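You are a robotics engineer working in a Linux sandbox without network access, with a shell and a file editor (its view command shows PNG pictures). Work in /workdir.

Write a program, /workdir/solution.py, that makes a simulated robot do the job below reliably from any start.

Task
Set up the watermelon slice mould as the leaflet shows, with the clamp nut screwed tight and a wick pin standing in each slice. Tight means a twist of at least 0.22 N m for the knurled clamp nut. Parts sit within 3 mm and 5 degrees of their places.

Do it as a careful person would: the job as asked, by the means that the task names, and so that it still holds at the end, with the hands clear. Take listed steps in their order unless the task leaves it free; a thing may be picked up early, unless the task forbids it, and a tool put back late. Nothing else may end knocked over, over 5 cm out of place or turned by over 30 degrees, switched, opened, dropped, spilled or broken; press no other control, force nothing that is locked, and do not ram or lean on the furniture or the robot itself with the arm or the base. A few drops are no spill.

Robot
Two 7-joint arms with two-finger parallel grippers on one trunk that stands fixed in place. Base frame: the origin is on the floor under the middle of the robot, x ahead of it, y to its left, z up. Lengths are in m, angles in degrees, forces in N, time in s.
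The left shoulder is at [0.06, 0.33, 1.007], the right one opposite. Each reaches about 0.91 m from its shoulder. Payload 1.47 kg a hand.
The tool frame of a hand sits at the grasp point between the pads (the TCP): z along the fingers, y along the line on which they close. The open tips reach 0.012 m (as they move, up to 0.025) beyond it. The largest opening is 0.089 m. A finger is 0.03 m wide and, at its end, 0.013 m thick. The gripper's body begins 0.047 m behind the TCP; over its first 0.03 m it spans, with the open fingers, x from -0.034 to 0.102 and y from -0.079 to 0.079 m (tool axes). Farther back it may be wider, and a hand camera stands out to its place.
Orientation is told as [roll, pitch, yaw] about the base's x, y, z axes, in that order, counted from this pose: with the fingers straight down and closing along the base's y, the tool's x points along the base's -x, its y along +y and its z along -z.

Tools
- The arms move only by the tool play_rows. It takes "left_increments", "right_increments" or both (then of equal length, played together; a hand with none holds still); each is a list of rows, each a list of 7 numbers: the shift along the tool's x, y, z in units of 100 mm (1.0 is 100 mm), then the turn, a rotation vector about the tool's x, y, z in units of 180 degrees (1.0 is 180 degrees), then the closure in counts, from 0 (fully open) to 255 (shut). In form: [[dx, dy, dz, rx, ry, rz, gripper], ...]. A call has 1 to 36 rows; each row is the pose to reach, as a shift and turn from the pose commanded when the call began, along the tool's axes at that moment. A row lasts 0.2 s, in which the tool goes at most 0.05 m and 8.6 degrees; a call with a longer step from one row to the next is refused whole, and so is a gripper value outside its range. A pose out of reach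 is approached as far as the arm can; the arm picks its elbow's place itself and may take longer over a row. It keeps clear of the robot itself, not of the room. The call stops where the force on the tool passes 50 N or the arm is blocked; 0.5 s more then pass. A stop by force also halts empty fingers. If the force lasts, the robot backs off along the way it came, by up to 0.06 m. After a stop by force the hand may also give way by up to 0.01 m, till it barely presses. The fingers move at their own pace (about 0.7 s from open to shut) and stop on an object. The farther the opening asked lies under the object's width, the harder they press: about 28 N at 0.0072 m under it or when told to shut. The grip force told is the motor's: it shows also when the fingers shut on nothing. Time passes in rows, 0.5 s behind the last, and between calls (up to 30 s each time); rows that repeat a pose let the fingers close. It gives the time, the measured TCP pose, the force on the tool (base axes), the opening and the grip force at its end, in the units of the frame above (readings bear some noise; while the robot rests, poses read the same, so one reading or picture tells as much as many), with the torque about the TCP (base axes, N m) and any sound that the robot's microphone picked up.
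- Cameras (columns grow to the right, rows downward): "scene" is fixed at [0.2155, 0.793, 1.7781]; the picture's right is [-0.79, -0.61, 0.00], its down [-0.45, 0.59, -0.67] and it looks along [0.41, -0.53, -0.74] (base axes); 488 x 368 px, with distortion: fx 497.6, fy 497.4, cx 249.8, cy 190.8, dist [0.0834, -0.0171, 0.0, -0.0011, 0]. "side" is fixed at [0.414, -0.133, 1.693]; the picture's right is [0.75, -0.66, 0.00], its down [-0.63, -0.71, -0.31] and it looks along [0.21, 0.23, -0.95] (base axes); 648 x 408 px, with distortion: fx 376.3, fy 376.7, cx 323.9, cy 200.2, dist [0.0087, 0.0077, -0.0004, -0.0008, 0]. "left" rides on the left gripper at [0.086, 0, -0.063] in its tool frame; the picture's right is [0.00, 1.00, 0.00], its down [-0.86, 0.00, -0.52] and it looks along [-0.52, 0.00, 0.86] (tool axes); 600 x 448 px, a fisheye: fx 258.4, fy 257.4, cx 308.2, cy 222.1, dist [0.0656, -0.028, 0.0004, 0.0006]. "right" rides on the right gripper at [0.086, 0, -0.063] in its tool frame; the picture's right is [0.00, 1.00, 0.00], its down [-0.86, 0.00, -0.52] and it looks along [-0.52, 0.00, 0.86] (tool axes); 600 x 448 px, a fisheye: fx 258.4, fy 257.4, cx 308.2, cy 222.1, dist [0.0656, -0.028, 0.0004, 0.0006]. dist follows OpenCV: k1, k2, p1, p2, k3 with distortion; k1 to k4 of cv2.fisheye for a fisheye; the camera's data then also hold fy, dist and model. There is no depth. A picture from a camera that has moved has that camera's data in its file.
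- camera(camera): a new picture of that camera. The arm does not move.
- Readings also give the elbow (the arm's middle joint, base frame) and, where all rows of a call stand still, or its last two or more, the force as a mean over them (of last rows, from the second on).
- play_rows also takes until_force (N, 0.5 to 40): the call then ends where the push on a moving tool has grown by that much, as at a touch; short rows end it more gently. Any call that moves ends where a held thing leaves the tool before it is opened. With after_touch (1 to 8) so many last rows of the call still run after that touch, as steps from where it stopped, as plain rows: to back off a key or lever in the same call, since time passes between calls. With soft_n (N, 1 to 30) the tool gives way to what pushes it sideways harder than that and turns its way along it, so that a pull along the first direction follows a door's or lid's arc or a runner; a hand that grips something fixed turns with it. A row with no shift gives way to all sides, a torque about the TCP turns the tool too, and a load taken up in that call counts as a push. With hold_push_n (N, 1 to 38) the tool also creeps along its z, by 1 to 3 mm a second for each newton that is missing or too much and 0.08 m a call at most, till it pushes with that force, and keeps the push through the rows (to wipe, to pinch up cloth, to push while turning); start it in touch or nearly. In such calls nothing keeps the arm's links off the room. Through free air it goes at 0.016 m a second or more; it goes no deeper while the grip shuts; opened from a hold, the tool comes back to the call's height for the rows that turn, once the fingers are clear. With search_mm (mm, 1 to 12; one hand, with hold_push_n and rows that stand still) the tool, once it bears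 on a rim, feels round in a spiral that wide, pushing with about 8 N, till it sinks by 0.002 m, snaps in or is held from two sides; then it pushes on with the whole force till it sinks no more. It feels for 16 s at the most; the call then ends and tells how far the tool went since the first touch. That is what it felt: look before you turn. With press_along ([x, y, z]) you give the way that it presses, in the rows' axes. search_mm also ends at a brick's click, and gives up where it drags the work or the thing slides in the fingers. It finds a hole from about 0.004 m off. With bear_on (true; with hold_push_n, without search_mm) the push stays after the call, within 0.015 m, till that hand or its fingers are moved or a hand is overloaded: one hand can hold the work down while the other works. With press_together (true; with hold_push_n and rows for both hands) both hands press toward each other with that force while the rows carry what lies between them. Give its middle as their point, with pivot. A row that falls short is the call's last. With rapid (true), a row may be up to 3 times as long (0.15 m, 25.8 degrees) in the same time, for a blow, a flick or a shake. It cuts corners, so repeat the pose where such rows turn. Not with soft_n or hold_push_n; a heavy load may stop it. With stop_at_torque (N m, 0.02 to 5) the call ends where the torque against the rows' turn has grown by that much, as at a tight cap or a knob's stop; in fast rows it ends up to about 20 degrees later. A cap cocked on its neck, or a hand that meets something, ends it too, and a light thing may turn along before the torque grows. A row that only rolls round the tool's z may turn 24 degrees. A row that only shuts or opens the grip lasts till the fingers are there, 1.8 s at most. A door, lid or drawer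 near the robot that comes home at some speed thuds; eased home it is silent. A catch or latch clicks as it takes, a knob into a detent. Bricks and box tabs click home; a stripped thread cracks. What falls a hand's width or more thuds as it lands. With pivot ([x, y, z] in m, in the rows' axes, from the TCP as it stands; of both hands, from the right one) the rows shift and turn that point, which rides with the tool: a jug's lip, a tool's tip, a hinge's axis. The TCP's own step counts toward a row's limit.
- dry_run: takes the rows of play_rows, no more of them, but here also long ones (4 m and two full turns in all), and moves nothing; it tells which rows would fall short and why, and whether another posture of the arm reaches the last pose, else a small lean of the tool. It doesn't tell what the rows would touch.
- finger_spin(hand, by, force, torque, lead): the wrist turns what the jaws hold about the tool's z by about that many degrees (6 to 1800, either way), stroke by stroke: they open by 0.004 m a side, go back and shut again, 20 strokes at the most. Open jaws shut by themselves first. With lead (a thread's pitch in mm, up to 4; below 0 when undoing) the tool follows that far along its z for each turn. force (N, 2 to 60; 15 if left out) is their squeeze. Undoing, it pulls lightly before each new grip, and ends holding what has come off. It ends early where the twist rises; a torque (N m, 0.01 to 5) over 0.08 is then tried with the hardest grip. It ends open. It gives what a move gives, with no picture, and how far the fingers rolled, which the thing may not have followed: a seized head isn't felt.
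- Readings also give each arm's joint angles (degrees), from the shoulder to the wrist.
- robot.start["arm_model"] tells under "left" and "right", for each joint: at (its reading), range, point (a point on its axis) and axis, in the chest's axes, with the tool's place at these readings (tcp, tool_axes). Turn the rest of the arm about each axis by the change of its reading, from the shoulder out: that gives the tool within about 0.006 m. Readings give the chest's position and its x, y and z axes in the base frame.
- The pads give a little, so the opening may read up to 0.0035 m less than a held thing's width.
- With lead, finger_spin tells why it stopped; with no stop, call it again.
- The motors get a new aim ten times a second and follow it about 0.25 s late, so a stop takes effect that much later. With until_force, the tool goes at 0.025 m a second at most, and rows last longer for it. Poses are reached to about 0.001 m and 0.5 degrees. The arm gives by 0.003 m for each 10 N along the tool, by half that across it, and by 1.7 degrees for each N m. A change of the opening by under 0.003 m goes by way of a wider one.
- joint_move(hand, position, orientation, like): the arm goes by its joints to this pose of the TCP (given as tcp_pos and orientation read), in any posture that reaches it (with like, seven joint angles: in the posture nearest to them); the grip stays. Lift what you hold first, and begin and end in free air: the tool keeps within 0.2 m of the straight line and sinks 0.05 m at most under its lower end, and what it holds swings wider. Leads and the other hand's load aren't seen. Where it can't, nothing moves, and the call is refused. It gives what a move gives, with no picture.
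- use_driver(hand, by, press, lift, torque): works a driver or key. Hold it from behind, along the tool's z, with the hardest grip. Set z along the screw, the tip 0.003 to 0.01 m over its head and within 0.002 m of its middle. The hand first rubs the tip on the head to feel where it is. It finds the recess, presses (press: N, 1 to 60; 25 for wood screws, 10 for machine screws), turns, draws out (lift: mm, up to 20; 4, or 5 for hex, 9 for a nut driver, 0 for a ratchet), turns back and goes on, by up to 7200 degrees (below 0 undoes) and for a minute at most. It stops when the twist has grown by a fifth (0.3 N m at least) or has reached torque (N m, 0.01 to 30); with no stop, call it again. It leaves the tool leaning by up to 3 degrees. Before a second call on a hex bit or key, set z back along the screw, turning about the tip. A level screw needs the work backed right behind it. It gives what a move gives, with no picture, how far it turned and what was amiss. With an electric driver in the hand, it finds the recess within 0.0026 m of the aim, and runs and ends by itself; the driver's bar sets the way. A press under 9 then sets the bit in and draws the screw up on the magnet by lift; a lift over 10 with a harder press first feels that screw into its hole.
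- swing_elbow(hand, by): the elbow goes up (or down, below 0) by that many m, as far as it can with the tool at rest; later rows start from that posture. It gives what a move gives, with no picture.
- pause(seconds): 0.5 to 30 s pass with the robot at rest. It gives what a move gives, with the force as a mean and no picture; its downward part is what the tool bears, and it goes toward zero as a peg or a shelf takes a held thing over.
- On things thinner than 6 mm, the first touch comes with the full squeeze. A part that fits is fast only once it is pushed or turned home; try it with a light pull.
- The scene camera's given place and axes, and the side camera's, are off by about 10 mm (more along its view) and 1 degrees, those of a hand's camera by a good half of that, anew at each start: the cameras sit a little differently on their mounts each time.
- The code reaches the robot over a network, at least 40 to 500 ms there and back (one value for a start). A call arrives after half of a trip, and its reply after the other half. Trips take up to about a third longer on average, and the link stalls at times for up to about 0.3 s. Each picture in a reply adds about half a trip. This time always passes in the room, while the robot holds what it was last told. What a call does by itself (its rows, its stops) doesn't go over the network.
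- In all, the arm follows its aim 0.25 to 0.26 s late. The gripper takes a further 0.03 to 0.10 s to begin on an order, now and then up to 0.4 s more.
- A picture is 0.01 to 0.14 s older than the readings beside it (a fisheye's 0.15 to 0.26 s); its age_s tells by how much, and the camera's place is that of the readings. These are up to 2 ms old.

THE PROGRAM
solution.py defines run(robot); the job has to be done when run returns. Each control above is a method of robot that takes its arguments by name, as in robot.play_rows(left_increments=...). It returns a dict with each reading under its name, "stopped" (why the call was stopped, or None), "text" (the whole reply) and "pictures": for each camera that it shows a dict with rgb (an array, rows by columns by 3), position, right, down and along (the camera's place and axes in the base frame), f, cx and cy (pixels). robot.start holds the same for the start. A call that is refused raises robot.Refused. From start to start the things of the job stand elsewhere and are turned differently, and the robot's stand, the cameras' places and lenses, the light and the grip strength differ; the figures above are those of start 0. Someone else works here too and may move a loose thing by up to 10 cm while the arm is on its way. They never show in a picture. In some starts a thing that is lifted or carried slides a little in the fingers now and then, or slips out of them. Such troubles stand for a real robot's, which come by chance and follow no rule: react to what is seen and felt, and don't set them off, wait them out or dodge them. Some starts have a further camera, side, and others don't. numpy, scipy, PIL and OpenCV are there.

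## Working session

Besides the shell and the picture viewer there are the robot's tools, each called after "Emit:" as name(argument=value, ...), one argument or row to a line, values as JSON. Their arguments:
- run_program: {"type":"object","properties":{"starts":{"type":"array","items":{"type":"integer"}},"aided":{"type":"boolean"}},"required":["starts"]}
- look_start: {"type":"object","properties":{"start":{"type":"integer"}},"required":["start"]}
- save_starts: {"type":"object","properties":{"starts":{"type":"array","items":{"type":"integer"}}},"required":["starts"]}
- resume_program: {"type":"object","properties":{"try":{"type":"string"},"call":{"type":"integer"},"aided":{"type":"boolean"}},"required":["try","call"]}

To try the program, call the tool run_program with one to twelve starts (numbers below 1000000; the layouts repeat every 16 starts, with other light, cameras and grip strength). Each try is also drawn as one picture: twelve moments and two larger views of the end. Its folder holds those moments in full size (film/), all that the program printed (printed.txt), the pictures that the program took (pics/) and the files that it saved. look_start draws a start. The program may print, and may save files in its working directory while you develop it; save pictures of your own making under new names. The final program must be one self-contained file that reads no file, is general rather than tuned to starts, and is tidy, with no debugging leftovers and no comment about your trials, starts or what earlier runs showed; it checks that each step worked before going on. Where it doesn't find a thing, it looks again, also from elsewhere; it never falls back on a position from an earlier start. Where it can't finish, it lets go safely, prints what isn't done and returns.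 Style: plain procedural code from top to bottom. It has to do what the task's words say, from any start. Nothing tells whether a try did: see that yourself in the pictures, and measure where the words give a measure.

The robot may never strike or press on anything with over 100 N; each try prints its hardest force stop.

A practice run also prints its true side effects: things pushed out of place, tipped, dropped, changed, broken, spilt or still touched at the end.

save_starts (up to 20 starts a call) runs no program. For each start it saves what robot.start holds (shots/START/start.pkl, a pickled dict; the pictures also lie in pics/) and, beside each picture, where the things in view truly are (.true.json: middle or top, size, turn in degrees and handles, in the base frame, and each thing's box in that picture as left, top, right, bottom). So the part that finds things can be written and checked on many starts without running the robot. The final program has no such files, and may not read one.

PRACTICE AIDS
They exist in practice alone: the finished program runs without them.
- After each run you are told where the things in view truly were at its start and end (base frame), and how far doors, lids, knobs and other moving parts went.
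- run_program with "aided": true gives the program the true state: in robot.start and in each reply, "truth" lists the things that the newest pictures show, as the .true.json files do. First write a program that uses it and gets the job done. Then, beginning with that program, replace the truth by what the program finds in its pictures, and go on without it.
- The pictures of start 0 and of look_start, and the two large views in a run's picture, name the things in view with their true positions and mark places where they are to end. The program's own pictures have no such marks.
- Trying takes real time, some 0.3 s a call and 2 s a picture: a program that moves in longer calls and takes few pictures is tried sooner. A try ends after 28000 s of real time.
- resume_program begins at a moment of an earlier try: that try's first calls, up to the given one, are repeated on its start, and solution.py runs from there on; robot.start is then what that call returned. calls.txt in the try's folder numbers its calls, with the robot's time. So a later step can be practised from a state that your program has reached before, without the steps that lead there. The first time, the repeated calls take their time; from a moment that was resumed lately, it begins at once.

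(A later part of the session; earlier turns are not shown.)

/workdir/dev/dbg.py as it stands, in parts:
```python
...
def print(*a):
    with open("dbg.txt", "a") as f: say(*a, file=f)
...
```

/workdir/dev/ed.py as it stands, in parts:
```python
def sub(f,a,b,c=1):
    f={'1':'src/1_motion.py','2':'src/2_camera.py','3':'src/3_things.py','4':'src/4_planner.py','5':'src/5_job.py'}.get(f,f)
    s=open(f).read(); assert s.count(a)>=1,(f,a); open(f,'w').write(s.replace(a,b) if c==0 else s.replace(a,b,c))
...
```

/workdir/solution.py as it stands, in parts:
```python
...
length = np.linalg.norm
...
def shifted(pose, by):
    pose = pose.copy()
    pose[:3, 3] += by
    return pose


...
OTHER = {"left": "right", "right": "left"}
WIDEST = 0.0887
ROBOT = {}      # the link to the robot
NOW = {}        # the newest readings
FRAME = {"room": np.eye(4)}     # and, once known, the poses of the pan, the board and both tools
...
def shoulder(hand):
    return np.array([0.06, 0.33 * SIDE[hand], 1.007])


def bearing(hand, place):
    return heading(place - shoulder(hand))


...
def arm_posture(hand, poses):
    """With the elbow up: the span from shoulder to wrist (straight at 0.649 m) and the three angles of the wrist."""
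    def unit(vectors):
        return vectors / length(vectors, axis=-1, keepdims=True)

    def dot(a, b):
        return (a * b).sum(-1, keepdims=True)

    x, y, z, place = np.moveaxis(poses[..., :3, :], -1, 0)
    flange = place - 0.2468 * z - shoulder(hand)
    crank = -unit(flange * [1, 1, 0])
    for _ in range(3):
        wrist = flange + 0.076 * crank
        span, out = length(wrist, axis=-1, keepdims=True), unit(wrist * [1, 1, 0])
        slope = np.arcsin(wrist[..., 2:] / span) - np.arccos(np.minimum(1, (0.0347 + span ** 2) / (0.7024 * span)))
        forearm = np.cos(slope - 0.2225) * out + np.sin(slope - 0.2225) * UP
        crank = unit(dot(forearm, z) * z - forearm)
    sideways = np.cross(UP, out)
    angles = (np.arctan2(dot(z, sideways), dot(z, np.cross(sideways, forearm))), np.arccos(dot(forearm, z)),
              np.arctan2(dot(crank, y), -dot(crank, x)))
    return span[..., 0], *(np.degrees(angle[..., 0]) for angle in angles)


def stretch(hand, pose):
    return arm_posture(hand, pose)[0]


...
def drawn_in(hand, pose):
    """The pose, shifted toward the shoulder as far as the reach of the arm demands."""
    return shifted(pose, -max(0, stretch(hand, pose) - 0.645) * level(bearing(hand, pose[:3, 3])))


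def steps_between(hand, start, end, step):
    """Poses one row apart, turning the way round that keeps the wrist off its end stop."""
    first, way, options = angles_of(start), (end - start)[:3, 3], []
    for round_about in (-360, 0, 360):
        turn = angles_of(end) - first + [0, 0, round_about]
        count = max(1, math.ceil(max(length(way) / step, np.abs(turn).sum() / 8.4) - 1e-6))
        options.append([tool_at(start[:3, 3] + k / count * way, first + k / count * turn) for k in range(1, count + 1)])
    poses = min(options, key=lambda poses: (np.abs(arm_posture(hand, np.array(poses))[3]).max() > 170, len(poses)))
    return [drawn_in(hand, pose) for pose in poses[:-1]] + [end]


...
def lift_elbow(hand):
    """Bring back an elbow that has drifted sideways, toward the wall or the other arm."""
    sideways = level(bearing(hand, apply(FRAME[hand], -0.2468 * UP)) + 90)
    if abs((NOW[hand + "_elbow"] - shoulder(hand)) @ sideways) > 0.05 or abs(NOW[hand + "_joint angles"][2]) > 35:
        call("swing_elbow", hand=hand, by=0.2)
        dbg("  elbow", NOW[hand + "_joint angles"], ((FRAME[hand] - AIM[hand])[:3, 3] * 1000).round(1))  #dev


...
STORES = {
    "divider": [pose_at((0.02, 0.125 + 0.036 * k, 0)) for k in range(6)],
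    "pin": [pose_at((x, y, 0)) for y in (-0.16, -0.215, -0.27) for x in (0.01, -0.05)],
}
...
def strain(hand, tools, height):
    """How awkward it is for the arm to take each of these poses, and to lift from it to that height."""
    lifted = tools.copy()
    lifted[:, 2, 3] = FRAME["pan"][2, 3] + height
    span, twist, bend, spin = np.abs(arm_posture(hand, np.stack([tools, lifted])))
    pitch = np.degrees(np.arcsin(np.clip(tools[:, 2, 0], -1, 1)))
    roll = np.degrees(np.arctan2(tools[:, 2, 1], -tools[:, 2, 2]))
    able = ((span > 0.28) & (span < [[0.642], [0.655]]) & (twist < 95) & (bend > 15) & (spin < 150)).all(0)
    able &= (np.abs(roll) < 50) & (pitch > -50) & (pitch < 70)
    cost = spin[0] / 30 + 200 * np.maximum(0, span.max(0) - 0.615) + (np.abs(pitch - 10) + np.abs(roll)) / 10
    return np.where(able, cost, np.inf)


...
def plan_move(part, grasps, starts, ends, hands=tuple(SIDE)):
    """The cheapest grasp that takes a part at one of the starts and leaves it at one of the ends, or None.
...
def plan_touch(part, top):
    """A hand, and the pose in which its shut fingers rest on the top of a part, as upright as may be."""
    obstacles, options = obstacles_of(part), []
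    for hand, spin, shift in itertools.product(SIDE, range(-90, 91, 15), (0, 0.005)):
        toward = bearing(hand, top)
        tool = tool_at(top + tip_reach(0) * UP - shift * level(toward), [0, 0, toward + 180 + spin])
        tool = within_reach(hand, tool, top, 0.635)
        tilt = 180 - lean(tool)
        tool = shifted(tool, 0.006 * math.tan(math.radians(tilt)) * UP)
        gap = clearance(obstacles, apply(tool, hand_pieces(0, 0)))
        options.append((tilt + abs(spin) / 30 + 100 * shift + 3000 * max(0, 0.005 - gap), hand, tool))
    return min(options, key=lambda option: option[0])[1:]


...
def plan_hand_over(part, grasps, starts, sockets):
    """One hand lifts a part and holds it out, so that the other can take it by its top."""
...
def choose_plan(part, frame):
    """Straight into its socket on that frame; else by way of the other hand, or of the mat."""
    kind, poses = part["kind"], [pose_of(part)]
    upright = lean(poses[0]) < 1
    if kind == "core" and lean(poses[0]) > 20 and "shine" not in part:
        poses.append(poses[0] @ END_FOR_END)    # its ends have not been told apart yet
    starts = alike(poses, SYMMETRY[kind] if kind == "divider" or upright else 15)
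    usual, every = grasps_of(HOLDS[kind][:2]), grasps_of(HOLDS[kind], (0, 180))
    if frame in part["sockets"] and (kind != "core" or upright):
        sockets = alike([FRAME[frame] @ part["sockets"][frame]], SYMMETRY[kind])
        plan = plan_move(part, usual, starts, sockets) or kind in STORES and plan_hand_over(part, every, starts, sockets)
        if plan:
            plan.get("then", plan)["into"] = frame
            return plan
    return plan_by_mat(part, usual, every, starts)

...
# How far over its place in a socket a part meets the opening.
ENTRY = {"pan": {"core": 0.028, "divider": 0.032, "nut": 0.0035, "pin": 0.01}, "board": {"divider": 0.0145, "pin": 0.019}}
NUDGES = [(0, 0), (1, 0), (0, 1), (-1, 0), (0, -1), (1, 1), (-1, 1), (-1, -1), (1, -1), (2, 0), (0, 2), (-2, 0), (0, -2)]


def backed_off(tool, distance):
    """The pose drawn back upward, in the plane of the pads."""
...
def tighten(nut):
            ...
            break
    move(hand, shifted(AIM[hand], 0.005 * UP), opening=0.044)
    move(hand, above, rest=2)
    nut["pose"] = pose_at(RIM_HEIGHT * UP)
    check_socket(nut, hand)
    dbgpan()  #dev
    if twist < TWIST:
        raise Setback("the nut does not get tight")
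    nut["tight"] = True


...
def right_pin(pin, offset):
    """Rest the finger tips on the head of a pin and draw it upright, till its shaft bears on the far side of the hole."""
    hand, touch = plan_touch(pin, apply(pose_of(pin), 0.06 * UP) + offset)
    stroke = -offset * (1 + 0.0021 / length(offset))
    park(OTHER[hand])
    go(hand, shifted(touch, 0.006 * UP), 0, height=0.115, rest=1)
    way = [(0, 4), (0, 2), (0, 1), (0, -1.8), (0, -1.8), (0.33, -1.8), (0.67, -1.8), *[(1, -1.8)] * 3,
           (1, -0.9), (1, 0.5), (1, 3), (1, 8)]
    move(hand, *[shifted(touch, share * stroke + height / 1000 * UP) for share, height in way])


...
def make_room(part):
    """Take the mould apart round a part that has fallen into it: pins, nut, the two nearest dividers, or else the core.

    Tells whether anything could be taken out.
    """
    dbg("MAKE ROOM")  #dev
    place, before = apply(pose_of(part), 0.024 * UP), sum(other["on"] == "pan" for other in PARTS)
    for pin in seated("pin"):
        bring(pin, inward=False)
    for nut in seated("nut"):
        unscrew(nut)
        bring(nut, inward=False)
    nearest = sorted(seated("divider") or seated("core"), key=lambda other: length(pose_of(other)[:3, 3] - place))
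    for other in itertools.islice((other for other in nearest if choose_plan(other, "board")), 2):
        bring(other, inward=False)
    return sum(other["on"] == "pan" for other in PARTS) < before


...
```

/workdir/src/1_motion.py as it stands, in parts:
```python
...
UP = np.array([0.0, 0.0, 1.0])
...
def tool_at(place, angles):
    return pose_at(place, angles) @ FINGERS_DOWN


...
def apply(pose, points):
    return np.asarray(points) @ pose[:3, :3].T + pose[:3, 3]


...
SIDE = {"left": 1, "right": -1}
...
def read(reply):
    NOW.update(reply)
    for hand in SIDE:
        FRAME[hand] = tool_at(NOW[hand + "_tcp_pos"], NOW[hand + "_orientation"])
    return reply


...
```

```bash
cd /workdir; cat src/3_things.py; cat build.py; cat dev/ed.py; cat dev/sum.sh; cat dev/x7.py; cat dev/x8.py
```

```text
# ---------------------------------------------------------------- the things of the job

# Convex pieces. The first piece of a part is the one that shows its colour best.
SHAPES = {
    "core": [cylinder(0.0167, 0, 0.032)],
    "divider": [box((-0.03, 0.03), (-0.001, 0.001), (0, 0.032)), box((-0.012, 0.012), (-0.001, 0.001), (0.032, 0.048))],
    "nut": [cylinder(0.016, 0.02, 0.038), cylinder(0.019, 0, 0.003), cylinder(0.008, 0.003, 0.02)],
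    "pin": [cylinder(0.006, 0.049, 0.06)],
    "board": [box((-0.02, 0.06), (0.11, 0.32), (0, 0.0145)), box((-0.065, 0.025), (-0.286, -0.144), (0, 0.019))],
}
DESK = -0.009
ROUND_THE_BOARD = [
    box((-0.5, 0.6), (-0.8, 0.8), (DESK, DESK)),
    box((-0.105, 0.205), (-0.35, 0.35), (DESK, 0)),
    box((-0.6, 0.6), (-0.8, -0.57), (0, 0.6)),      # the wall beside the desk
    *[box((0.23 + 0.012 * k, 0.5), (-0.4, 0.4), (0, 0.012 + 0.021 * k)) for k in range(12)],    # the leaflet
]
PAN_PIECES = [
    cylinder(0.075, 0, PAN_FLOOR), cylinder(0.006, 0, 0.058),
    *[rings(RIM_HEIGHT * UP, [a, a + 15], [0.0703, 0.0778]).reshape(-1, 3) for a in range(0, 360, 15)],
]
STORES = {
    "divider": [pose_at((0.02, 0.125 + 0.036 * k, 0)) for k in range(6)],
    "pin": [pose_at((x, y, 0)) for y in (-0.16, -0.215, -0.27) for x in (0.01, -0.05)],
}
SEATS = {
    "core": [pose_at(PAN_FLOOR * UP, [0, 0, 30])],
    "divider": [pose_at(0.0425 * level(a) + PAN_FLOOR * UP, [0, 0, a]) for a in (270, 330, 30, 90, 210, 150)],
    "nut": [pose_at(0.0547 * UP)],
    "pin": [pose_at(0.048 * level(a) + 0.005 * UP) for a in (60, 120, 0, 180, 300, 240)],
}
END_FOR_END = pose_at(0.032 * UP, [180, 0, 0])      # turns the core over in its place
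BOARD = {"kind": "board"}
PARTS = []      # each has its kind, its sockets, the frame that it is on, its pose there, and the grasps that failed


def list_parts():
    """The parts in the order of the leaflet. Dividers and pins stand in racks; the core and the nut lie anywhere."""
    for kind, seats in SEATS.items():
        for seat, store in zip(seats, STORES.get(kind, [None])):
            part = dict(kind=kind, sockets={"pan": seat}, on=None, pose=np.eye(4), failed=[], tumbled=False, tight=False)
            if store is not None:
                part.update(sockets={"pan": seat, "board": store}, on="board", pose=store)
            yield part


def parts_of(kind):
    return [part for part in PARTS if part["kind"] == kind]


def seated(kind):
    return [part for part in parts_of(kind) if part["on"] == "pan"]


def pose_of(part):
    """Where a part is. One that is on no frame has been mislaid; this is where it was last."""
    return FRAME[part["on"] or "room"] @ part["pose"]


def note_pose(part, frame, pose):
    part.update(on=frame, pose=inverse(FRAME[frame]) @ pose)


def middle_of(kind, pose):
    return apply(pose, SHAPES[kind][0].mean(0))


def pieces_of(kind, pose):
    return [apply(pose, piece) for piece in SHAPES[kind]]


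def surroundings(part):
    """The convex pieces of everything that lies on the desk, but for this part."""
    pieces = [apply(FRAME["board"], piece) for piece in ROUND_THE_BOARD]
    pieces += [apply(FRAME["pan"], piece) for piece in PAN_PIECES]
    if part is not BOARD:
        pieces += pieces_of("board", FRAME["board"])
    for other in PARTS:
        if other is not part and other["on"] in ("pan", "board", "room"):
            pieces += pieces_of(other["kind"], pose_of(other))
    return pieces


def map_cell(points):
    return (points[..., :2] - [0.1, -0.9]) / 0.0015


def height_map(part):
    heights = np.zeros((1200, 800), np.float32)
    for piece in sorted(surroundings(part), key=lambda piece: piece[:, 2].max()):
        paint(heights, map_cell(piece), float(piece[:, 2].max()))
    return heights


def ground(heights, points):
    cell = np.clip(np.round(map_cell(points)).astype(int), 0, [799, 1199])
    return heights[cell[..., 1], cell[..., 0]]


def in_sight(shot, points, heights):
    way = camera_of(shot)[0] - points
    way /= length(way, axis=-1, keepdims=True)
    seen = sample(shot["clear"], project(shot, points)) > 0.99
    for distance in np.r_[0.002:0.04:0.002, 0.04:0.1:0.003]:
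        probe = points + distance * way
        seen &= probe[..., 2] > ground(heights, probe)
    return seen


# ---------------------------------------------------------------- seeing parts

# How far a pose may be off: three shifts, then three turns.
STANDING = np.array([0.006, 0.006, 0, 0, 0, 6])
SLOTTED = np.array([0.0002, 0.0002, 0.0001, 3, 3, 0.2])
SEATED = np.array([0.0005, 0.0005, 0.002, 3, 3, 1])
ANYHOW = np.array([0.01, 0.01, 0.01, 20, 20, 20])


def belonging(shot, kind):
    """For each pixel, from 0 to 1, how clearly it has the colour of this kind of thing."""
    if kind not in shot:
        r, g, b = np.moveaxis(np.log(cv2.GaussianBlur(shot["rgb"], (0, 0), 0.7) * BALANCE[shot["hand"]] + 8), 2, 0)
        red, yellow = r - g, g - b
        dark = np.percentile(g[shot["clear"] > 0], 70) - g
        margins = {"core": [(red - yellow - 0.22) / 0.25],
                   "divider": [(yellow - red - 0.52) / 0.35, (0.04 - red) / 0.15],
                   "pin": [(yellow - 0.6) / 0.35, (red + 0.04) / 0.15],
                   "nut": [(dark - 0.45) / 0.25, (0.15 - abs(red)) / 0.08, (0.17 - abs(yellow)) / 0.08],
                   "board": [(red - 0.05) / 0.2, (yellow - 0.15) / 0.15, (0.7 - yellow) / 0.2]}[kind]
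        shot[kind] = np.clip(0.5 + np.min(margins, 0), 0, 1).astype(np.float32)
    return shot[kind]


def contour(shot, piece):
    """Points all round the outline of a convex piece, as the camera sees it."""
    eye, axes = camera_of(shot)
    local = (piece - eye) @ axes
    order = cv2.convexHull(np.float32(1000 * local[:, :2] / np.maximum(local[:, 2:], 0.01)), returnPoints=False)[:, 0]
    corners = piece[np.r_[order, order[0]]]
    along = np.r_[0, np.cumsum(length(np.diff(project(shot, corners), axis=0), axis=1))]
    marks = np.linspace(0, along[-1], max(8, round(along[-1] / 1.5)), endpoint=False)
    return np.stack([np.interp(marks, along, corners[:, i]) for i in range(3)], -1)


def silhouette(shot, pieces):
    mask = np.zeros(shot["clear"].shape, np.float32)
    for piece in pieces:
        paint(mask, project(shot, contour(shot, piece)), 1)
    return mask


def look_alikes(shot, part):
    """Where the picture shows other known parts of the same kind. Pins may lean out of their places."""
    others = [other for other in parts_of(part["kind"]) if other is not part and other["on"]]
    mask = silhouette(shot, [piece for other in others for piece in pieces_of(other["kind"], pose_of(other))])
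    return cv2.dilate(mask, cv2.getStructuringElement(cv2.MORPH_ELLIPSE, (13, 13) if part["kind"] == "pin" else (3, 3)))


def outline_edges(shot, kind, pose, heights, others, reach):
    """Visible points of a part's outline, their outward directions, and how far out the picture has the edge."""
    pieces = pieces_of(kind, pose)
    loops = [contour(shot, piece) for piece in pieces]
    along = np.vstack([np.roll(project(shot, loop), -1, 0) - np.roll(project(shot, loop), 1, 0) for loop in loops])
    outward = along[:, ::-1] * [1, -1] / (length(along, axis=1, keepdims=True) + 1e-9)
    points = np.vstack(loops)
    outside = project(shot, points) + 2.5 * outward
    usable = (sample(silhouette(shot, pieces) + others, outside) < 0.5) & (sample(shot["clear"], outside) > 0.99)
    usable &= in_sight(shot, points, heights)
    points, outward = points[usable], outward[usable]
    offsets = np.arange(-reach - 2, reach + 2.1, 0.2)
    pixels = project(shot, points)[:, None] + offsets[:, None] * outward[:, None]
    ends = -5 * ndimage.gaussian_filter1d(sample(belonging(shot, kind), pixels), 4, 1, 1, mode="nearest")
    ends *= ndimage.minimum_filter1d(sample(shot["clear"], pixels), 15, 1) * (np.abs(offsets) <= reach + 0.5)
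    rough = offsets[(ends * (1 - 0.5 * np.abs(offsets) / (reach + 2))).argmax(1)]
    sharpness = length(ndimage.gaussian_filter1d(sample(shot["rgb"], pixels), 3, 1, 1, mode="nearest"), axis=2)
    edge = offsets[(sharpness * np.exp(-0.5 * ((offsets - rough[:, None]) / 1.3) ** 2)).argmax(1)]
    return points, outward, np.where(ends.max(1) > 0.1, edge, np.nan)


def matches(shots, part, pose):
    """For each picture: the visible points of the outline, and the share of them that it bears out."""
    heights = height_map(part)
    edges = [outline_edges(shot, part["kind"], pose, heights, look_alikes(shot, part), 3)[2] for shot in shots]
    return np.array([(len(edge), (np.abs(edge) < 1.3).sum() / max(1, len(edge))) for edge in edges])


def fit(shots, part, pose, spread, reaches=(10, 5, 3, 2), about=None):
    """The pose near this one whose outline fits the pictures best. The spread is in the axes of about."""
    def changed(x):
        return about @ pose_at(x[:3] * spread[:3], x[3:] * spread[3:]) @ inverse(about) @ pose

    def misfit(x):
        now = changed(x)
        errors = np.concatenate([((project(shot, apply(now, points)) - pixels) * outward).sum(1)
                                 for shot, points, outward, pixels in edges]) / tolerance
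        return np.r_[np.sign(errors) * np.sqrt(np.log1p(errors ** 2)) * 0.5, x]

    about = pose if about is None else about
    heights, others, x = height_map(part), [look_alikes(shot, part) for shot in shots], np.zeros(6)
    for reach in reaches:
        edges, tolerance = [], 0.3 * reach
        for shot, mask in zip(shots, others):
            points, outward, edge = outline_edges(shot, part["kind"], changed(x), heights, mask, reach)
            points, outward, edge = (values[np.isfinite(edge)] for values in (points, outward, edge))
            edges.append((shot, apply(inverse(changed(x)), points), outward,
                          project(shot, points) + edge[:, None] * outward))
        x = least_squares(misfit, x, max_nfev=6).x
    return changed(x)


def fit_pin(shot, upright):
    """The pose of a pin that leans in its hole, from the bright top of its head; None if that is not seen."""
    r, g, b = np.moveaxis(shot["rgb"] * BALANCE[shot["hand"]], 2, 0)
    places = level_grid(apply(upright, 0.059 * UP), 0.017, 0.0002)
    scores = ring_scores(shot, np.float32(np.minimum(r, g) - 0.7 * b), places, 0.0002, 0.006, 15)
    top = places.reshape(-1, 3)[scores.argmax()]
    if scores.max() < 0.17:
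        return None
    return turned(upright, np.degrees(np.cross(UP, top - upright[:3, 3]) / 0.06), upright[:3, 3])


def fit_core_face(shots, pose):
    """The pose of the core from the grooves and the bore in its top face."""
    face = level_grid(0.032 * UP, 0.018, 0.0006).reshape(-1, 3)
    face = face[length(face[:, :2], axis=1) < 0.018]
    spokes = face @ np.array([level(a) for a in range(0, 360, 30)]).T
    groove = ((spokes[:, ::2] > 0.0123) & (np.abs(np.roll(spokes, 3, 1)[:, ::2]) < 0.0021)).any(1)
    solid = ~groove & (spokes[:, 1::2].max(1) > 0.0066) & (length(face[:, :2], axis=1) < 0.0165)
    redness = [cv2.GaussianBlur(shot["rgb"][..., 0] - shot["rgb"][..., 1], (0, 0), 0.7) for shot in shots]

    def misfit(x):
        points = apply(pose @ pose_at([x[0] / 1000, x[1] / 1000, 0], [0, 0, x[2]]), face)
        seen = [sample(image, project(shot, points)) for shot, image in zip(shots, redness)]
        return np.concatenate([(s - s.mean()) / (s.std() + 1) - (solid - solid.mean()) / solid.std() for s in seen])

    x = min(([0, 0, yaw] for yaw in range(-30, 30, 3)), key=lambda x: length(misfit(x)))
    x = minimize(lambda x: length(misfit(x)), x, method="Nelder-Mead",
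                 options={"initial_simplex": x + np.diag([1, 1, 3, 0])[:, :3], "xatol": 0.03}).x
    return pose @ pose_at([x[0] / 1000, x[1] / 1000, 0], [0, 0, x[2]])


def bevel_shine(shot, pose):
    """How much the edges of the core's upper face shine. Its top end is bevelled; its foot is plain."""
    red = np.log(cv2.GaussianBlur(shot["rgb"][..., 0], (0, 0), 0.7) + 8)
    ridges = cv2.morphologyEx(red, cv2.MORPH_TOPHAT, cv2.getStructuringElement(cv2.MORPH_ELLIPSE, (5, 5)))
    face = apply(pose, rings(0.032 * UP, range(0, 360, 2), np.arange(0.0065, 0.0135, 0.0004)))
    return np.percentile(sample(ridges, project(shot, face)), 99)


def evidence(shots, part, points):
    """For each point: the pictures that show the part's colour there, less twice those that show none."""
    heights = height_map(part)
    coloured, known = [], []
    for shot in shots:
        pixels, others = project(shot, points), look_alikes(shot, part)
        image = cv2.dilate(belonging(shot, part["kind"]), np.ones((3, 3))) * shot["clear"]
        known.append(sample(cv2.dilate(others, np.ones((3, 3))), pixels) > 0.5)
        coloured.append((sample(image, pixels) > 0.5) & ~known[-1])
    likely = (np.sum(coloured, 0) >= min(2, len(shots))) & (points[..., 2] > ground(heights, points) - 0.001)
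    score = np.full(likely.shape, -2.0)
    score[likely] = sum(np.where(yes[likely], 1, -2.0 * ~unsure[likely]) * in_sight(shot, points[likely], heights)
                        for shot, yes, unsure in zip(shots, coloured, known))
    return score


def sightings(shots, part):
    """Places on the desk where the pictures agree on the part's colour, the clearest first."""
    points = apply(FRAME["board"], grid(np.arange(-0.14, 0.24, 0.004), np.arange(-0.56, 0.44, 0.004),
                                        np.arange(DESK + 0.001, 0.075, 0.0045)))
    score = evidence(shots, part, points)
    labels, count = ndimage.label(score >= 2, np.ones((3, 3, 3)))
    blobs = sorted(range(1, count + 1), key=lambda i: -((score[labels == i] - 1) ** 2).sum())
    return [np.average(points[labels == i], 0, (score[labels == i] - 1) ** 2) for i in blobs[:4]]


def fit_quality(shots, part, pose):
    """From 0 to 1: how well a pose explains both the edges and the colour in the pictures."""
    counts, shares = matches(shots, part, pose).T
    inside = near = 1e-9
    for shot in shots:
        mask = cv2.dilate(silhouette(shot, pieces_of(part["kind"], pose)), np.ones((3, 3)))
        colour = (belonging(shot, part["kind"]) > 0.7) * shot["clear"] * (1 - look_alikes(shot, part))
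        inside += (colour * mask).sum()
        near += (colour * cv2.dilate(mask, np.ones((21, 21)))).sum()
    return counts @ shares / (counts.sum() + 20) * inside / near


def search_pose(shots, part, place):
    """The pose of a part that stands, leans or lies about this place, and its quality."""
    kind, across = part["kind"], np.arange(-0.05, 0.0501, 0.002)
    cloud = place + grid(across, across, across)
    score = evidence(shots, part, cloud)
    body = np.vstack([piece.mean(0) + (piece - piece.mean(0)) * share
                      for piece in SHAPES[kind] for share in (0.3, 0.6, 0.9)]) - SHAPES[kind][0].mean(0)
    spots = np.argwhere(score >= max(2, 0.6 * score.max()))
    spots = spots[::len(spots) // 250 + 1]
    guesses = []
    for tilt in range(0, 181 if len(spots) else 0, 15):
        for yaw in np.linspace(0, 360, max(1, round(20 * math.sin(math.radians(tilt)))), endpoint=False):
            for spin in range(0, 180, 15) if kind == "divider" else [0]:
                pose = pose_at(angles=[0, tilt, yaw]) @ pose_at(angles=[0, 0, spin])
                cells = np.clip(spots[:, None] + np.round(apply(pose, body) / 0.002).astype(int), 0, len(across) - 1)
                worth = score[tuple(cells.T)].mean(0)
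                spot = cloud[tuple(spots[worth.argmax()])]
                guesses.append((worth.max(), shifted(pose, spot - middle_of(kind, pose))))
    tried, best = [], (None, 0.0)
    for _, pose in sorted(guesses, key=lambda guess: -guess[0]):
        if len(tried) < 10 and all(length((pose - other)[:3, :3]) > 0.55 for other in tried):
            tried.append(pose)
            pose = fit(shots, part, pose, ANYHOW, (8, 5, 3), pose_at(middle_of(kind, pose)))
            best = max(best, (pose, fit_quality(shots, part, pose)), key=lambda found: found[1])
    return best


def shaft_scores(shots, part, head, ways):
    """From 0 to 1: how clearly the pictures show a thin shaft that runs from the head in each direction."""
    heights, score, weight = height_map(part), 0, 12
    points = head + ways[:, None] * np.linspace(0.008, 0.054, 24)[:, None]
    for shot in shots:
        image = np.log(cv2.GaussianBlur(shot["rgb"], (0, 0), 0.6) + 15)
        across = np.cross(ways[:, None], points - camera_of(shot)[0])
        across *= 0.003 / (length(across, axis=2, keepdims=True) + 1e-9)
        left, middle, right = (sample(image, project(shot, points + side * across)) for side in (-1, 0, 1))
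        ridge = length(middle - (left + right) / 2, axis=2) - length(left - right, axis=2) / 2
        seen = in_sight(shot, points, heights) & (sample(belonging(shot, "pin"), project(shot, points)) < 0.5)
        score, weight = score + (np.tanh(ridge / 0.3) * seen).sum(1), weight + seen.sum(1)
    return score / weight * (points[:, -1, 2] > ground(heights, points[:, -1]) - 0.001)


def search_pin(shots, part, place):
    """The pose of a pin whose head is about this place, and its quality."""
    pose = pose_at(place - 0.0545 * UP)
    ways = np.array([-pose_at(angles=[0, tilt, yaw])[:3, 2] for tilt in range(1, 180, 3)
                     for yaw in np.arange(0, 360, 3 / math.sin(math.radians(tilt)))])
    for _ in range(3):
        pose = fit(shots, part, pose, ANYHOW * [1, 1, 1, 0, 0, 0])
        head = middle_of("pin", pose)
        scores = shaft_scores(shots, part, head, ways)
        way = ways[scores.argmax()]
        pose = pose_at(head + 0.0545 * way, [0, math.degrees(math.acos(-way[2])), heading(-way)])
        ways = way + level_grid(np.zeros(3), 0.1, 0.008).reshape(-1, 3) @ pose[:3, :3].T
        ways /= length(ways, axis=1, keepdims=True)
    dbg("  pin", scores.max(), fit_quality(shots, part, pose))  #dev
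    return pose, min(2.5 * scores.max(), 1.5 * fit_quality(shots, part, pose))
import glob,sys
s="\n".join(open(f).read() for f in sorted(glob.glob('src/[0-9]_*.py')))
if 'final' in sys.argv: s="".join(l for l in s.splitlines(True) if not l.rstrip().endswith('#dev'))
else:
    s+=open('dev/dbg.py').read()
    for a in sys.argv[1:]: s+=open(a).read()
open('solution.py','w').write(s); compile(s,'solution.py','exec'); print(len(s.splitlines()),'lines')
def sub(f,a,b,c=1):
    f={'1':'src/1_motion.py','2':'src/2_camera.py','3':'src/3_things.py','4':'src/4_planner.py','5':'src/5_job.py'}.get(f,f)
    s=open(f).read(); assert s.count(a)>=1,(f,a); open(f,'w').write(s.replace(a,b) if c==0 else s.replace(a,b,c))
def cut(f,a,b,new):
    f={'1':'src/1_motion.py','2':'src/2_camera.py','3':'src/3_things.py','4':'src/4_planner.py','5':'src/5_job.py'}.get(f,f)
    s=open(f).read(); i=s.index(a); j=s.index(b,i+1) if b else len(s); open(f,'w').write(s[:i]+new+s[j:])
#!/bin/bash
# compact story of a run folder
grep -E "^(DROP|RESULT|PLAN|Trying|Not|!! [TC]|END|SHOVE|MAKE|Stopped|The )" $1/dbg.txt | grep -v "^PLAN.*seat hold.*lean 0 $" | grep -v "Trying again: dropped" | grep -v "RESULT ok .* 0$" | sed -E 's/; the commanded pose is now the measured one//; s/\(array\(//; s/  +/ /g; s/\[ /[/g' | cut -c1-${2:-150}

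# ---- one deliberate drop over the pan
put_in0=put_in; WHICH=[9,10,12,13,7,7,3,5,6,8,11]
def put_in(part,plan):
    if "rng" not in DEV:
        s=LOG[0][1]; DEV["rng"]=np.random.default_rng(int(abs(s["left_elbow"][0]*1e4+s["right_elbow"][1]*1e5+s["left_tcp_pos"][2]*1e6)))
        DEV["victim"]=int(DEV["rng"].choice(WHICH)); print("DROP plan",DEV["victim"])
    rng=DEV["rng"]; hand,kind=plan["hand"],part["kind"]
    if DEV["victim"] is not None and part is PARTS[DEV["victim"]]:
        DEV["victim"]=None
        end=raised(plan["end"]@inverse(part["pose"]),carrying_height(kind))
        off=rng.uniform(0.025,0.06)*level(rng.uniform(0,360)); end=shifted(end,(FRAME["pan"][:3,3]+off-plan["end"][:3,3])*[1,1,0])
        go(hand,drawn_in(hand,end),height=carrying_height(kind)); move(hand,opening=plan["hold"]["coming"]+0.006); call("pause",seconds=1.5)
        print("DROP",kind,(off*1000).round()); raise Setback("dropped")
    put_in0(part,plan)

# ---- force the core to be turned over and back
def set_up():
    shots = survey()
    for part in parts_of("core") + parts_of("nut"): find(part, shots)
    PARTS[0]["shine"]=1
    bring(PARTS[0], True)
    ROBOT["link"].camera(camera="scene"); print("RESULT", [(t["centre"],t["tilt"]) for t in DEV["truth"] if "core" in t["name"]])
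```

```bash
cd /workdir; ls runs | tail -8; dev/sum.sh runs/035_start658 200 | head -40; grep -n "other arm" runs/035_start658/calls.txt | head; cat dev/calls.py; cat dev/dbg.py
```

```text
033_start627
034_start642
034_start650
034_start651
034_start655
035_start658
035_start661
035_start667
PLAN core 0 c29 t64 left mat hold [0. 0. 25.] [13. 57. 101.] [0. -30. 60.] [-10. 19.] [0.673 0.349 0.745] lean 88 [0.62 , 0.2 , 0.739]), 0)
PLAN core 0 c64 t172 left mat hold [0. 0. 9.] [0. 60. -115.] [-0. -30. -90.] [0. 21.] [0.62 0.198 0.771] lean 180 [0.62 , 0.116, 0.755]), 90)
PLAN core 0 c93 t262 left mat hold [0. 0. 25.] [-3. 3. -90.] [-0. 0. -135.] [-5. 19.] [0.618 0.116 0.756] lean 93 [0.631, 0.211, 0.755]), 90)
PLAN core 0 c120 t338 left mat hold [0. 0. 25.] [-7. 59. -141.] [0. -30. -60.] [-10. 19.] [0.632 0.211 0.755] lean 89 [0.62 , 0.1 , 0.739]), 0)
PLAN core 0 c157 t426 left mat hold [0. 0. 9.] [-0. 60. 104.] [-0. -30. -90.] [-6. 21.] [0.621 0.1 0.771] lean 180 [0.62 , 0.216, 0.755]), 90)
PLAN core 0 c188 t525 right mat hold [0. 0. 23.] [1. -26. 90.] [0. 65. 150.] [0. 15.] [0.621 0.216 0.757] lean 91 [0.62 , 0.1 , 0.739]), 0)
Trying again: the right hand fell short
!! TROUBLE c200 t554 [([-77, 139, 118], 129.0, 26)]
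Not set down: stopped (right hand): the held thing left the tool
PLAN core 0 c229 t621 NONE [[-0.015, 0.942, 0.335, 0.911], [-0.033, 0.335, -0.942, 0.12], [-0.999, -0.025, 0.026, 0.746]]
SHOVE left [-24. 57. 137.] [-0.0247 0.0247 0. ]
PLAN core 0 c249 t706 NONE [[0.076, 0.981, 0.177, 0.911], [0.008, 0.177, -0.984, 0.126], [-0.997, 0.076, 0.006, 0.746]]
SHOVE left [-35. 44. 121.] [-0.0247 -0.0247 0. ]
PLAN core 0 c269 t791 NONE [[0.072, 0.981, 0.178, 0.912], [0.0, 0.178, -0.984, 0.124], [-0.997, 0.07, 0.012, 0.747]]
SHOVE right [0. 60. -153.] [-0.0247 0.0247 0. ]
Stopped, since play_rows was refused: row 19 steps farther than a row can; nothing moved. Not done: seating the core, slotting the dividers, tightening the nut, standing the wick pins.
END t819
import pickle,sys,numpy as np
L=pickle.load(open('runs/%s/log.pkl'%sys.argv[1],'rb'))
for spec in sys.argv[2:]:
    a,b=map(int,spec.split('-'))
    for i in range(a,b+1):
        n,d=L[i]
        if n.startswith('snap'): print(i,n); continue
        A=d['args']; h=A.get('hand') or ('left' if 'left_increments' in A else 'right'); rows=A.get(h+'_increments')
        t=[l for l in d["text"].split("\n") if not l.startswith(("left_", "right_", "time", "chest", "left joints", "right joints", "stops so far"))]
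        print(i,n,h,'t%.1f'%d['time'],('%d rows last %s'%(len(rows),(np.array(rows[-1])*[100,100,100,180,180,180,1]).round(0).astype(int).tolist()) if rows else A),{k:v for k,v in A.items() if rows and 'incr' not in k},d[h+'_tcp_pos'],d[h+'_orientation'],d[h+'_joint angles'],'F',d[h+'_contact_force'],'w',d[h+'_grip_width'],' | '.join(t)[:int(__import__('os').environ.get('W',150))])
    print()


# ================================================================ dev only
import pickle, time, traceback
np.set_printoptions(precision=4, suppress=True, linewidth=200)
LOG = []; DEV = {"truth": []}
say = print
def print(*a):
    with open("dbg.txt", "a") as f: say(*a, file=f)
def restore(robot, blob):
    import base64
    ROBOT["link"] = Proxy(robot)
    for into, what in zip((MOUNT, BALANCE, GLARE, FRAME, PARTS, AIM, OPENING, ADRIFT), pickle.loads(base64.b64decode(blob))):
        into.extend(what) if isinstance(into, list) else into.update(what)
    if "left_tcp_pos" in robot.start: read(robot.start)
    else: call("pause", seconds=0.5)
class Proxy:
    def __init__(s, r): s.r = r; s.Refused = r.Refused; s.start = r.start; LOG.append(("start", dict(r.start)))
    def __getattr__(s, name):
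        def f(**kw):
            state = pickle.dumps((MOUNT, BALANCE, GLARE, FRAME, PARTS, AIM, OPENING, ADRIFT))
            r = getattr(s.r, name)(**kw)
            if "truth" in r: DEV["truth"] = r["truth"]
            d = dict(r, state=state, args=kw)
            if name == "camera":
                print("  [pic %d %s]" % (sum(t.startswith("snap") for t, _ in LOG), kw["camera"]))
            LOG.append((("snap " if name == "camera" else "") + name, d))
            t = [l for l in r["text"].split("\n") if not l.startswith(("left_", "right_", "time", "chest", "left joints", "right joints", "stops so far"))]
            if t and name != "camera" and not (len(t) == 1 and "as was asked" in t[0]): print("  ## call", len(LOG) - 1, " | ".join(t)[:300])
            return r
        return f
def dbgwrap(robot): return Proxy(robot)
def dbg(*a): print(*a)
def dbghand(tag, h):
    print("  ", tag, "c%d t%.0f" % (len(LOG) - 1, NOW["time"]), "err", ((FRAME[h] - AIM[h])[:3, 3] * 1000).round(1), "F", NOW[h + "_contact_force"], "Mz", NOW[h + "_moment"][2], "w", NOW[h + "_grip_width"])
HEIGHTS = {"core": 0.032, "divider": 0.048, "nut": 0.038, "pin": 0.06}
def true_of(kind, c):
    T = [t for t in DEV["truth"] if kind in t["name"].split()]
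    return min(T, key=lambda t: length(np.array(t["centre"]) - c)) if T else None
def dbgpart(tag, part, pose=None):
    pose = pose_of(part) if pose is None else pose; c = apply(pose, HEIGHTS[part["kind"]] / 2 * UP); t = true_of(part["kind"], c)
    s = SYMMETRY[part["kind"]]
    if t: print("  ", tag, part["kind"], "true-est", ((np.array(t["centre"]) - c) * 1000).round(1), "dyaw %.1f" % ((t["yaw"] - heading(pose[:, 0]) + s / 2) % s - s / 2), "tilt", t["tilt"], "est %.1f" % lean(pose))
    else: print("  ", tag, part["kind"], c, "lean %.1f" % lean(pose))
def dbgpan():
    T = [t for t in DEV["truth"] if "pan" in t["name"].split()]
    print("   pan", FRAME["pan"][:3, 3], "%.2f" % heading(FRAME["pan"][:, 0]), [(t["centre"], t["yaw"]) for t in T])
def dbgplan(part, p):
    head = "PLAN %s %d c%d t%.0f" % (part["kind"], [q is part for q in PARTS].index(True), len(LOG) - 1, NOW.get("time", 0))
    if p is None: print(head, "NONE", pose_of(part)[:3].round(3).tolist())
    while p:
        h = p["hand"]; g = apply(inverse(p["grasp"]), p["hold"]["frame"][:3, 3])
        print(head, h, ("seat" if p["into"] == "pan" else "rack") if "into" in p else "over" if "then" in p else "mat", "hold", (p["hold"]["frame"][:3, 3] * 1000).round(), *[angles_of(p[k] @ p["grasp"]).round() if p[k] is not None else "-" for k in ("start", "end")], (g[[0, 2]] * 1000).round(), p["start"][:3, 3].round(3), "lean %.0f" % lean(p["start"]), "" if "into" in p or p["end"] is None else (p["end"][:3, 3].round(3), round(lean(p["end"]))))
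        p = p.get("then"); head = "   then"
def dbgtrouble(part):
    ROBOT["link"].camera(camera="scene")
    print("!! TROUBLE c%d t%.0f" % (len(LOG) - 1, NOW["time"]), [((apply(inverse(FRAME["board"]), np.array(t["centre"])) * 1000).round().astype(int).tolist(), t["yaw"], t["tilt"]) for t in DEV["truth"] if part["kind"] in t["name"].split() and (t["tilt"] > 9 or part["kind"] in ("core", "nut"))])
def dbgpins(offs):
    row = ['.'] * 6
    for x in DEV["truth"]:
        if 'pin' in x['name'].split():
            d = apply(inverse(FRAME["pan"]), np.array(x['centre']))
            if np.hypot(*d[:2]) < 0.06: row[int(np.argmin([length(d[:2] - p[:2, 3]) for p in SEATS["pin"]]))] = str(x['tilt'])
    print("OFFS t%.0f" % NOW["time"], *["%.1f" % (1000 * length(o)) if o is not None else "none" for o in offs], "|", *row)
def dbgend(): print("END t%.0f" % NOW["time"])
run0 = run
def run(robot):
    try:
        if "RESUME" in globals(): restore(robot, RESUME); resumed()
        else: run0(robot)
    except Exception: print("!! CRASH", traceback.format_exc())
    finally: pickle.dump(LOG, open("log.pkl", "wb"))
```

```bash
cd /workdir; W=400 python3 dev/calls.py 035_start658 194-206 | cut -c1-620; grep -l "meet the other arm" runs/*/dbg.txt | tail -20
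```

```text
194 snap camera
195 play_rows right t544.7 1 rows last [10, 0, 20, 0, 0, 0, 100] {'until_force': 8} [0.6209, 0.1881, 0.7761] [1.0, -25.9, 89.4] [31.0, 65.7, 13.8, 54.2, 12.2, 46.7, 118.2] F [-0.2, 0.3, -0.6] w 0.0541 
196 play_rows right t546.1 4 rows last [3, 0, 7, 0, 0, 0, 100] {'until_force': 6} [0.6202, 0.1866, 0.7685] [1.0, -25.9, 89.4] [30.9, 66.0, 13.8, 55.0, 12.4, 45.7, 117.8] F [-0.3, -0.5, 0.5] w 0.0541 
197 play_rows right t547.9 1 rows last [0, 0, 0, 0, 0, 0, 255] {} [0.6202, 0.1864, 0.7686] [1.0, -25.9, 89.0] [31.0, 65.8, 13.7, 55.4, 12.5, 45.3, 118.1] F [-0.3, 0.0, -0.8] w 0.0339 
198 play_rows right t549.3 3 rows last [-9, 0, -19, 0, 0, 0, 255] {} [0.62, 0.1866, 0.7899] [1.0, -25.8, 89.0] [31.0, 63.6, 13.5, 55.8, 12.5, 47.0, 118.8] F [0.3, 0.0, -0.2] w 0.0335 
199 play_rows right t553.6 27 rows last [71, 11, -37, 23, 82, -62, 255] {} [0.6044, 0.1239, 0.8734] [-0.2, 39.9, 133.0] [55.9, 67.3, -11.5, 35.8, -29.1, 84.1, 102.6] F [0.0, 0.6, -0.1] w 0.0335 right hand out of reach, approached as far as the arm can: row 18 (row 18: the arm would meet the other arm; short by 0.007 m and 7.0 degrees)
200 snap camera
201 play_rows right t554.8 1 rows last [0, 0, 0, 0, 0, 0, 255] {} [0.6048, 0.1234, 0.8731] [-0.2, 39.8, 133.0] [55.8, 67.3, -11.4, 35.8, -29.1, 84.1, 102.6] F [-0.8, -0.4, -0.8] w 0.0335 
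202 play_rows right t555.8 1 rows last [0, 0, 0, 0, 0, 0, 255] {} [0.6038, 0.1229, 0.8741] [-0.2, 39.9, 133.0] [55.9, 66.6, -11.4, 36.9, -29.2, 83.8, 102.8] F [-0.5, 1.5, 0.4] w 0.0335 
203 joint_move right t558.8 {'hand': 'right', 'position': [0.47, -0.37997660433882274, 0.9785059687619847], 'orientation': [0.0, 0.0, 180.0], 'like': [-6.949735911596324, 35, 0, 85, 0.0, 64.18888509890908, -6.949735911596318]} {} [0.5954, -0.2712, 0.9788] [0.2, 13.5, 162.9] [13.7, 4.5, -5.4, 113.5, -7.3, 50.2, 29.5] F [-0.9, -3.8, 2.1] w 0.0 stopped (right hand): the held thing left the tool; the commanded pose is now the measured one
204 play_rows right t559.7 1 rows last [0, 0, 0, 0, 0, 0, 255] {} [0.5976, -0.266, 0.9774] [0.1, 13.3, 163.2] [13.8, 4.8, -5.2, 113.2, -6.9, 50.2, 29.4] F [-0.2, 0.0, -0.2] w 0.0 
205 play_rows right t560.5 1 rows last [0, 0, 0, 0, 0, 0, 255] {} [0.5975, -0.2661, 0.9774] [0.1, 13.3, 163.2] [13.8, 4.8, -5.2, 113.2, -6.9, 50.2, 29.4] F [-0.4, -0.2, 0.0] w 0.0 
206 joint_move right t562.1 {'hand': 'right', 'position': [0.5954, -0.2712, 0.9788], 'orientation': [0.20000000000000012, 13.500000000000002, 162.9], 'like': [6.2673591626393215, 35, 0, 85, -7.729769381360962, 50.16667151680655, 29.760992145416274]} {} [0.5951, -0.2714, 0.9789] [0.1, 13.4, 163.2] [-20.1, 4.7, 29.1, 113.7, -10.5, 50.5, 31.3] F [-0.4, -0.2, -0.3] w 0.0 

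runs/025_start400/dbg.txt
runs/035_start658/dbg.txt
```

```bash
cd /workdir; cat > dev/q9.py <<'EOF'
import pickle,glob,numpy as np,sys
exec(open('src/1_motion.py').read())
for d in sorted(glob.glob('runs/03[2345]_start*'))+['runs/025_start400']:
    try: L=pickle.load(open(d+'/log.pkl','rb'))
    except Exception as e: print(d,e); continue
    worst={'left':(-9,), 'right':(-9,)}
    py=None
    for i,(n,r) in enumerate(L):
        if 'left_tcp_pos' not in r or 'state' not in r: continue
        try:
            F=pickle.loads(r['state'])[3]; py=F['pan'][1,3]
        except Exception: continue
        for h in SIDE:
            T=tool_at(r[h+'_tcp_pos'],r[h+'_orientation']); fl=apply(T,-0.2468*UP)
            c=-SIDE[h]*(fl[1]-py)
            if c>worst[h][0]: worst[h]=(round(c,3),i,'other arm' in r['text'])
    print(d,worst)
EOF
python3 dev/q9.py; grep -n "other arm" runs/025_start400/dbg.txt
```

```text
runs/032_start600 {'left': (np.float64(0.214), 28, False), 'right': (np.float64(0.153), 8, False)}
runs/032_start601 {'left': (np.float64(0.218), 32, False), 'right': (np.float64(0.156), 8, False)}
runs/032_start602 {'left': (np.float64(0.16), 28, False), 'right': (np.float64(0.213), 8, False)}
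runs/032_start603 {'left': (np.float64(0.193), 30, False), 'right': (np.float64(0.123), 8, False)}
runs/032_start604 {'left': (np.float64(0.217), 30, False), 'right': (np.float64(0.158), 8, False)}
runs/032_start605 {'left': (np.float64(0.223), 31, False), 'right': (np.float64(0.129), 8, False)}
runs/032_start606 {'left': (np.float64(0.226), 31, False), 'right': (np.float64(0.13), 8, False)}
runs/032_start607 {'left': (np.float64(0.218), 278, False), 'right': (np.float64(0.109), 8, False)}
runs/032_start608 {'left': (np.float64(0.204), 30, False), 'right': (np.float64(0.14), 8, False)}
runs/032_start609 {'left': (np.float64(0.202), 28, False), 'right': (np.float64(0.175), 8, False)}
runs/032_start610 {'left': (np.float64(0.168), 32, False), 'right': (np.float64(0.182), 8, False)}
runs/032_start611 {'left': (np.float64(0.221), 31, False), 'right': (np.float64(0.158), 8, False)}
runs/033_start620 {'left': (np.float64(0.214), 29, False), 'right': (np.float64(0.15), 8, False)}
runs/033_start621 {'left': (np.float64(0.223), 31, False), 'right': (np.float64(0.129), 8, False)}
runs/033_start622 {'left': (np.float64(0.222), 32, False), 'right': (np.float64(0.131), 8, False)}
runs/033_start623 {'left': (np.float64(0.216), 453, False), 'right': (np.float64(0.128), 198, False)}
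runs/033_start624 {'left': (np.float64(0.203), 29, False), 'right': (np.float64(0.14), 8, False)}
runs/033_start625 {'left': (np.float64(0.202), 29, False), 'right': (np.float64(0.178), 8, False)}
runs/033_start626 {'left': (np.float64(0.168), 29, False), 'right': (np.float64(0.183), 8, False)}
runs/033_start627 {'left': (np.float64(0.217), 31, False), 'right': (np.float64(0.156), 8, False)}
runs/034_start642 {'left': (np.float64(0.17), 29, False), 'right': (np.float64(0.181), 8, False)}
runs/034_start650 {'left': (np.float64(0.164), 29, False), 'right': (np.float64(0.211), 8, False)}
runs/034_start651 {'left': (np.float64(0.197), 30, False), 'right': (np.float64(0.13), 8, False)}
runs/034_start655 {'left': (np.float64(0.216), 28, False), 'right': (np.float64(0.111), 8, False)}
runs/035_start658 {'left': (np.float64(0.167), 28, False), 'right': (np.float64(0.259), 199, True)}
runs/035_start661 {'left': (np.float64(0.203), 28, False), 'right': (np.float64(0.235), 96, False)}
runs/035_start667 {'left': (np.float64(0.192), 30, False), 'right': (np.float64(0.14), 216, False)}
runs/025_start400 [Errno 2] No such file or directory: 'runs/025_start400/log.pkl'
239:  ## call 290 right hand out of reach, approached as far as the arm can: row 17 (row 17: the arm would meet the other arm; short by 0.011 m and 6.0 degrees) | stopped in row 18 (right hand): the force on the tool changed by as much as was asked (hand on the other arm); the commanded pose now lies on the row's lin
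```

```bash
cd /workdir; cat > /tmp/e1.py <<'EOF'
exec(open('dev/ed.py').read())
sub('1','''    return [drawn_in(hand, pose) for pose in poses[:-1]] + [end]
''','''    poses = [start] + [drawn_in(hand, pose) for pose in poses[:-1]] + [end]
    return [shifted(pose, back * (before - pose)[:3, 3]) for before, pose in zip(poses, poses[1:])
            for back in ((0.5, 0) if length((before - pose)[:3, 3]) > 0.049 else (0,))]
''')
sub('4','''    able &= (np.abs(roll) < 50) & (pitch > -50) & (pitch < 70)
    cost = spin[0] / 30 + 200 * np.maximum(0, span.max(0) - 0.615) + (np.abs(pitch - 10) + np.abs(roll)) / 10
    return np.where(able, cost, np.inf)
''','''    crossing = SIDE[hand] * (FRAME["pan"][1, 3] - (tools @ FLANGE)[:, 1])     # toward the other arm
    able &= (np.abs(roll) < 50) & (pitch > -50) & (pitch < 70) & (crossing < 0.2)
    cost = spin[0] / 30 + 200 * np.maximum(0, span.max(0) - 0.615) + (np.abs(pitch - 10) + np.abs(roll)) / 10
    return np.where(able, cost + 100 * np.maximum(0, crossing - 0.14), np.inf)
''')
sub('1','''WIDEST = 0.0887
''','''WIDEST = 0.0887
FLANGE = np.array([0, 0, -0.2468, 1])   # where the arm ends, in the tool's frame
''')
sub('1','''    x, y, z, place = np.moveaxis(poses[..., :3, :], -1, 0)
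    flange = place - 0.2468 * z - shoulder(hand)
''','''    x, y, z = np.moveaxis(poses[..., :3, :3], -1, 0)
    flange = (poses @ FLANGE)[..., :3] - shoulder(hand)
''')
sub('1','''bearing(hand, apply(FRAME[hand], -0.2468 * UP)) + 90''','''bearing(hand, (FRAME[hand] @ FLANGE)[:3]) + 90''')
sub('4','''        options.append((tilt + abs(spin) / 30 + 100 * shift + 3000 * max(0, 0.005 - gap), hand, tool))
''','''        lack = max(0, 0.005 - gap) + max(0, stretch(hand, tool) - 0.64)
        options.append((tilt + abs(spin) / 30 + 100 * shift + 3000 * lack, hand, tool))
''')
sub('5','''    nut["tight"] = True
''','''    print(f"The nut is tightened with {twist:.2f} N m.")
    nut["tight"] = True
''')
EOF
python3 /tmp/e1.py; python3 --version; python3 build.py final; grep -n "dbg" solution.py; awk 'length>120' solution.py | wc -l; python3 -m pyflakes solution.py 2>&1 | head
```

```text
Python 3.13.15
1694 lines
6
python3.13: No module named pyflakes
```

```bash
cd /workdir; awk 'length>120 {print FILENAME": "FNR": "$0}' solution.py; cat > /tmp/e2.py <<'EOF'
exec(open('dev/ed.py').read())
sub('3','''            part = dict(kind=kind, sockets={"pan": seat}, on=None, pose=np.eye(4), failed=[], tumbled=False, tight=False)
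''','''            part = dict(kind=kind, sockets={"pan": seat}, on=None, pose=np.eye(4), failed=[], tumbled=False,
                        tight=False)
''')
sub('4','''        plan = plan_move(part, usual, starts, sockets) or kind in STORES and plan_hand_over(part, every, starts, sockets)
''','''        plan = plan_move(part, usual, starts, sockets)
        if plan is None and kind in STORES:
            plan = plan_hand_over(part, every, starts, sockets)
''')
sub('5','''ENTRY = {"pan": {"core": 0.028, "divider": 0.032, "nut": 0.0035, "pin": 0.01}, "board": {"divider": 0.0145, "pin": 0.019}}
NUDGES = [(0, 0), (1, 0), (0, 1), (-1, 0), (0, -1), (1, 1), (-1, 1), (-1, -1), (1, -1), (2, 0), (0, 2), (-2, 0), (0, -2)]
''','''ENTRY = {"pan": {"core": 0.028, "divider": 0.032, "nut": 0.0035, "pin": 0.01},
         "board": {"divider": 0.0145, "pin": 0.019}}
NUDGES = [(0, 0), (1, 0), (0, 1), (-1, 0), (0, -1), (1, 1), (-1, 1), (-1, -1), (1, -1),
          (2, 0), (0, 2), (-2, 0), (0, -2)]
''')
sub('5','''"""Rest the finger tips on the head of a pin and draw it upright, till its shaft bears on the far side of the hole."""''','''"""Rest the finger tips on the head of a pin and draw it upright, till its shaft bears on the side of the hole."""''')
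sub('5','''"""Take the mould apart round a part that has fallen into it: pins, nut, the two nearest dividers, or else the core.''','''"""Take the mould apart round a part that has fallen in: pins, nut, the two nearest dividers, or else the core.''')
EOF
python3 /tmp/e2.py; python3 build.py final; awk 'length>120 {print FILENAME": "FNR": "$0}' solution.py; rm -rf src_bak6; cp -r src src_bak6; cp solution.py dev/final_a.py
```

```text
solution.py: 565:             part = dict(kind=kind, sockets={"pan": seat}, on=None, pose=np.eye(4), failed=[], tumbled=False, tight=False)
solution.py: 1112:         plan = plan_move(part, usual, starts, sockets) or kind in STORES and plan_hand_over(part, every, starts, sockets)
solution.py: 1259: ENTRY = {"pan": {"core": 0.028, "divider": 0.032, "nut": 0.0035, "pin": 0.01}, "board": {"divider": 0.0145, "pin": 0.019}}
solution.py: 1260: NUDGES = [(0, 0), (1, 0), (0, 1), (-1, 0), (0, -1), (1, 1), (-1, 1), (-1, -1), (1, -1), (2, 0), (0, 2), (-2, 0), (0, -2)]
solution.py: 1567:     """Rest the finger tips on the head of a pin and draw it upright, till its shaft bears on the far side of the hole."""
solution.py: 1599:     return all(other["on"] == "pan" for other in itertools.takewhile(lambda other: other["kind"] != part["kind"], PARTS))
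1699 lines
solution.py: 1604:     return all(other["on"] == "pan" for other in itertools.takewhile(lambda other: other["kind"] != part["kind"], PARTS))
```

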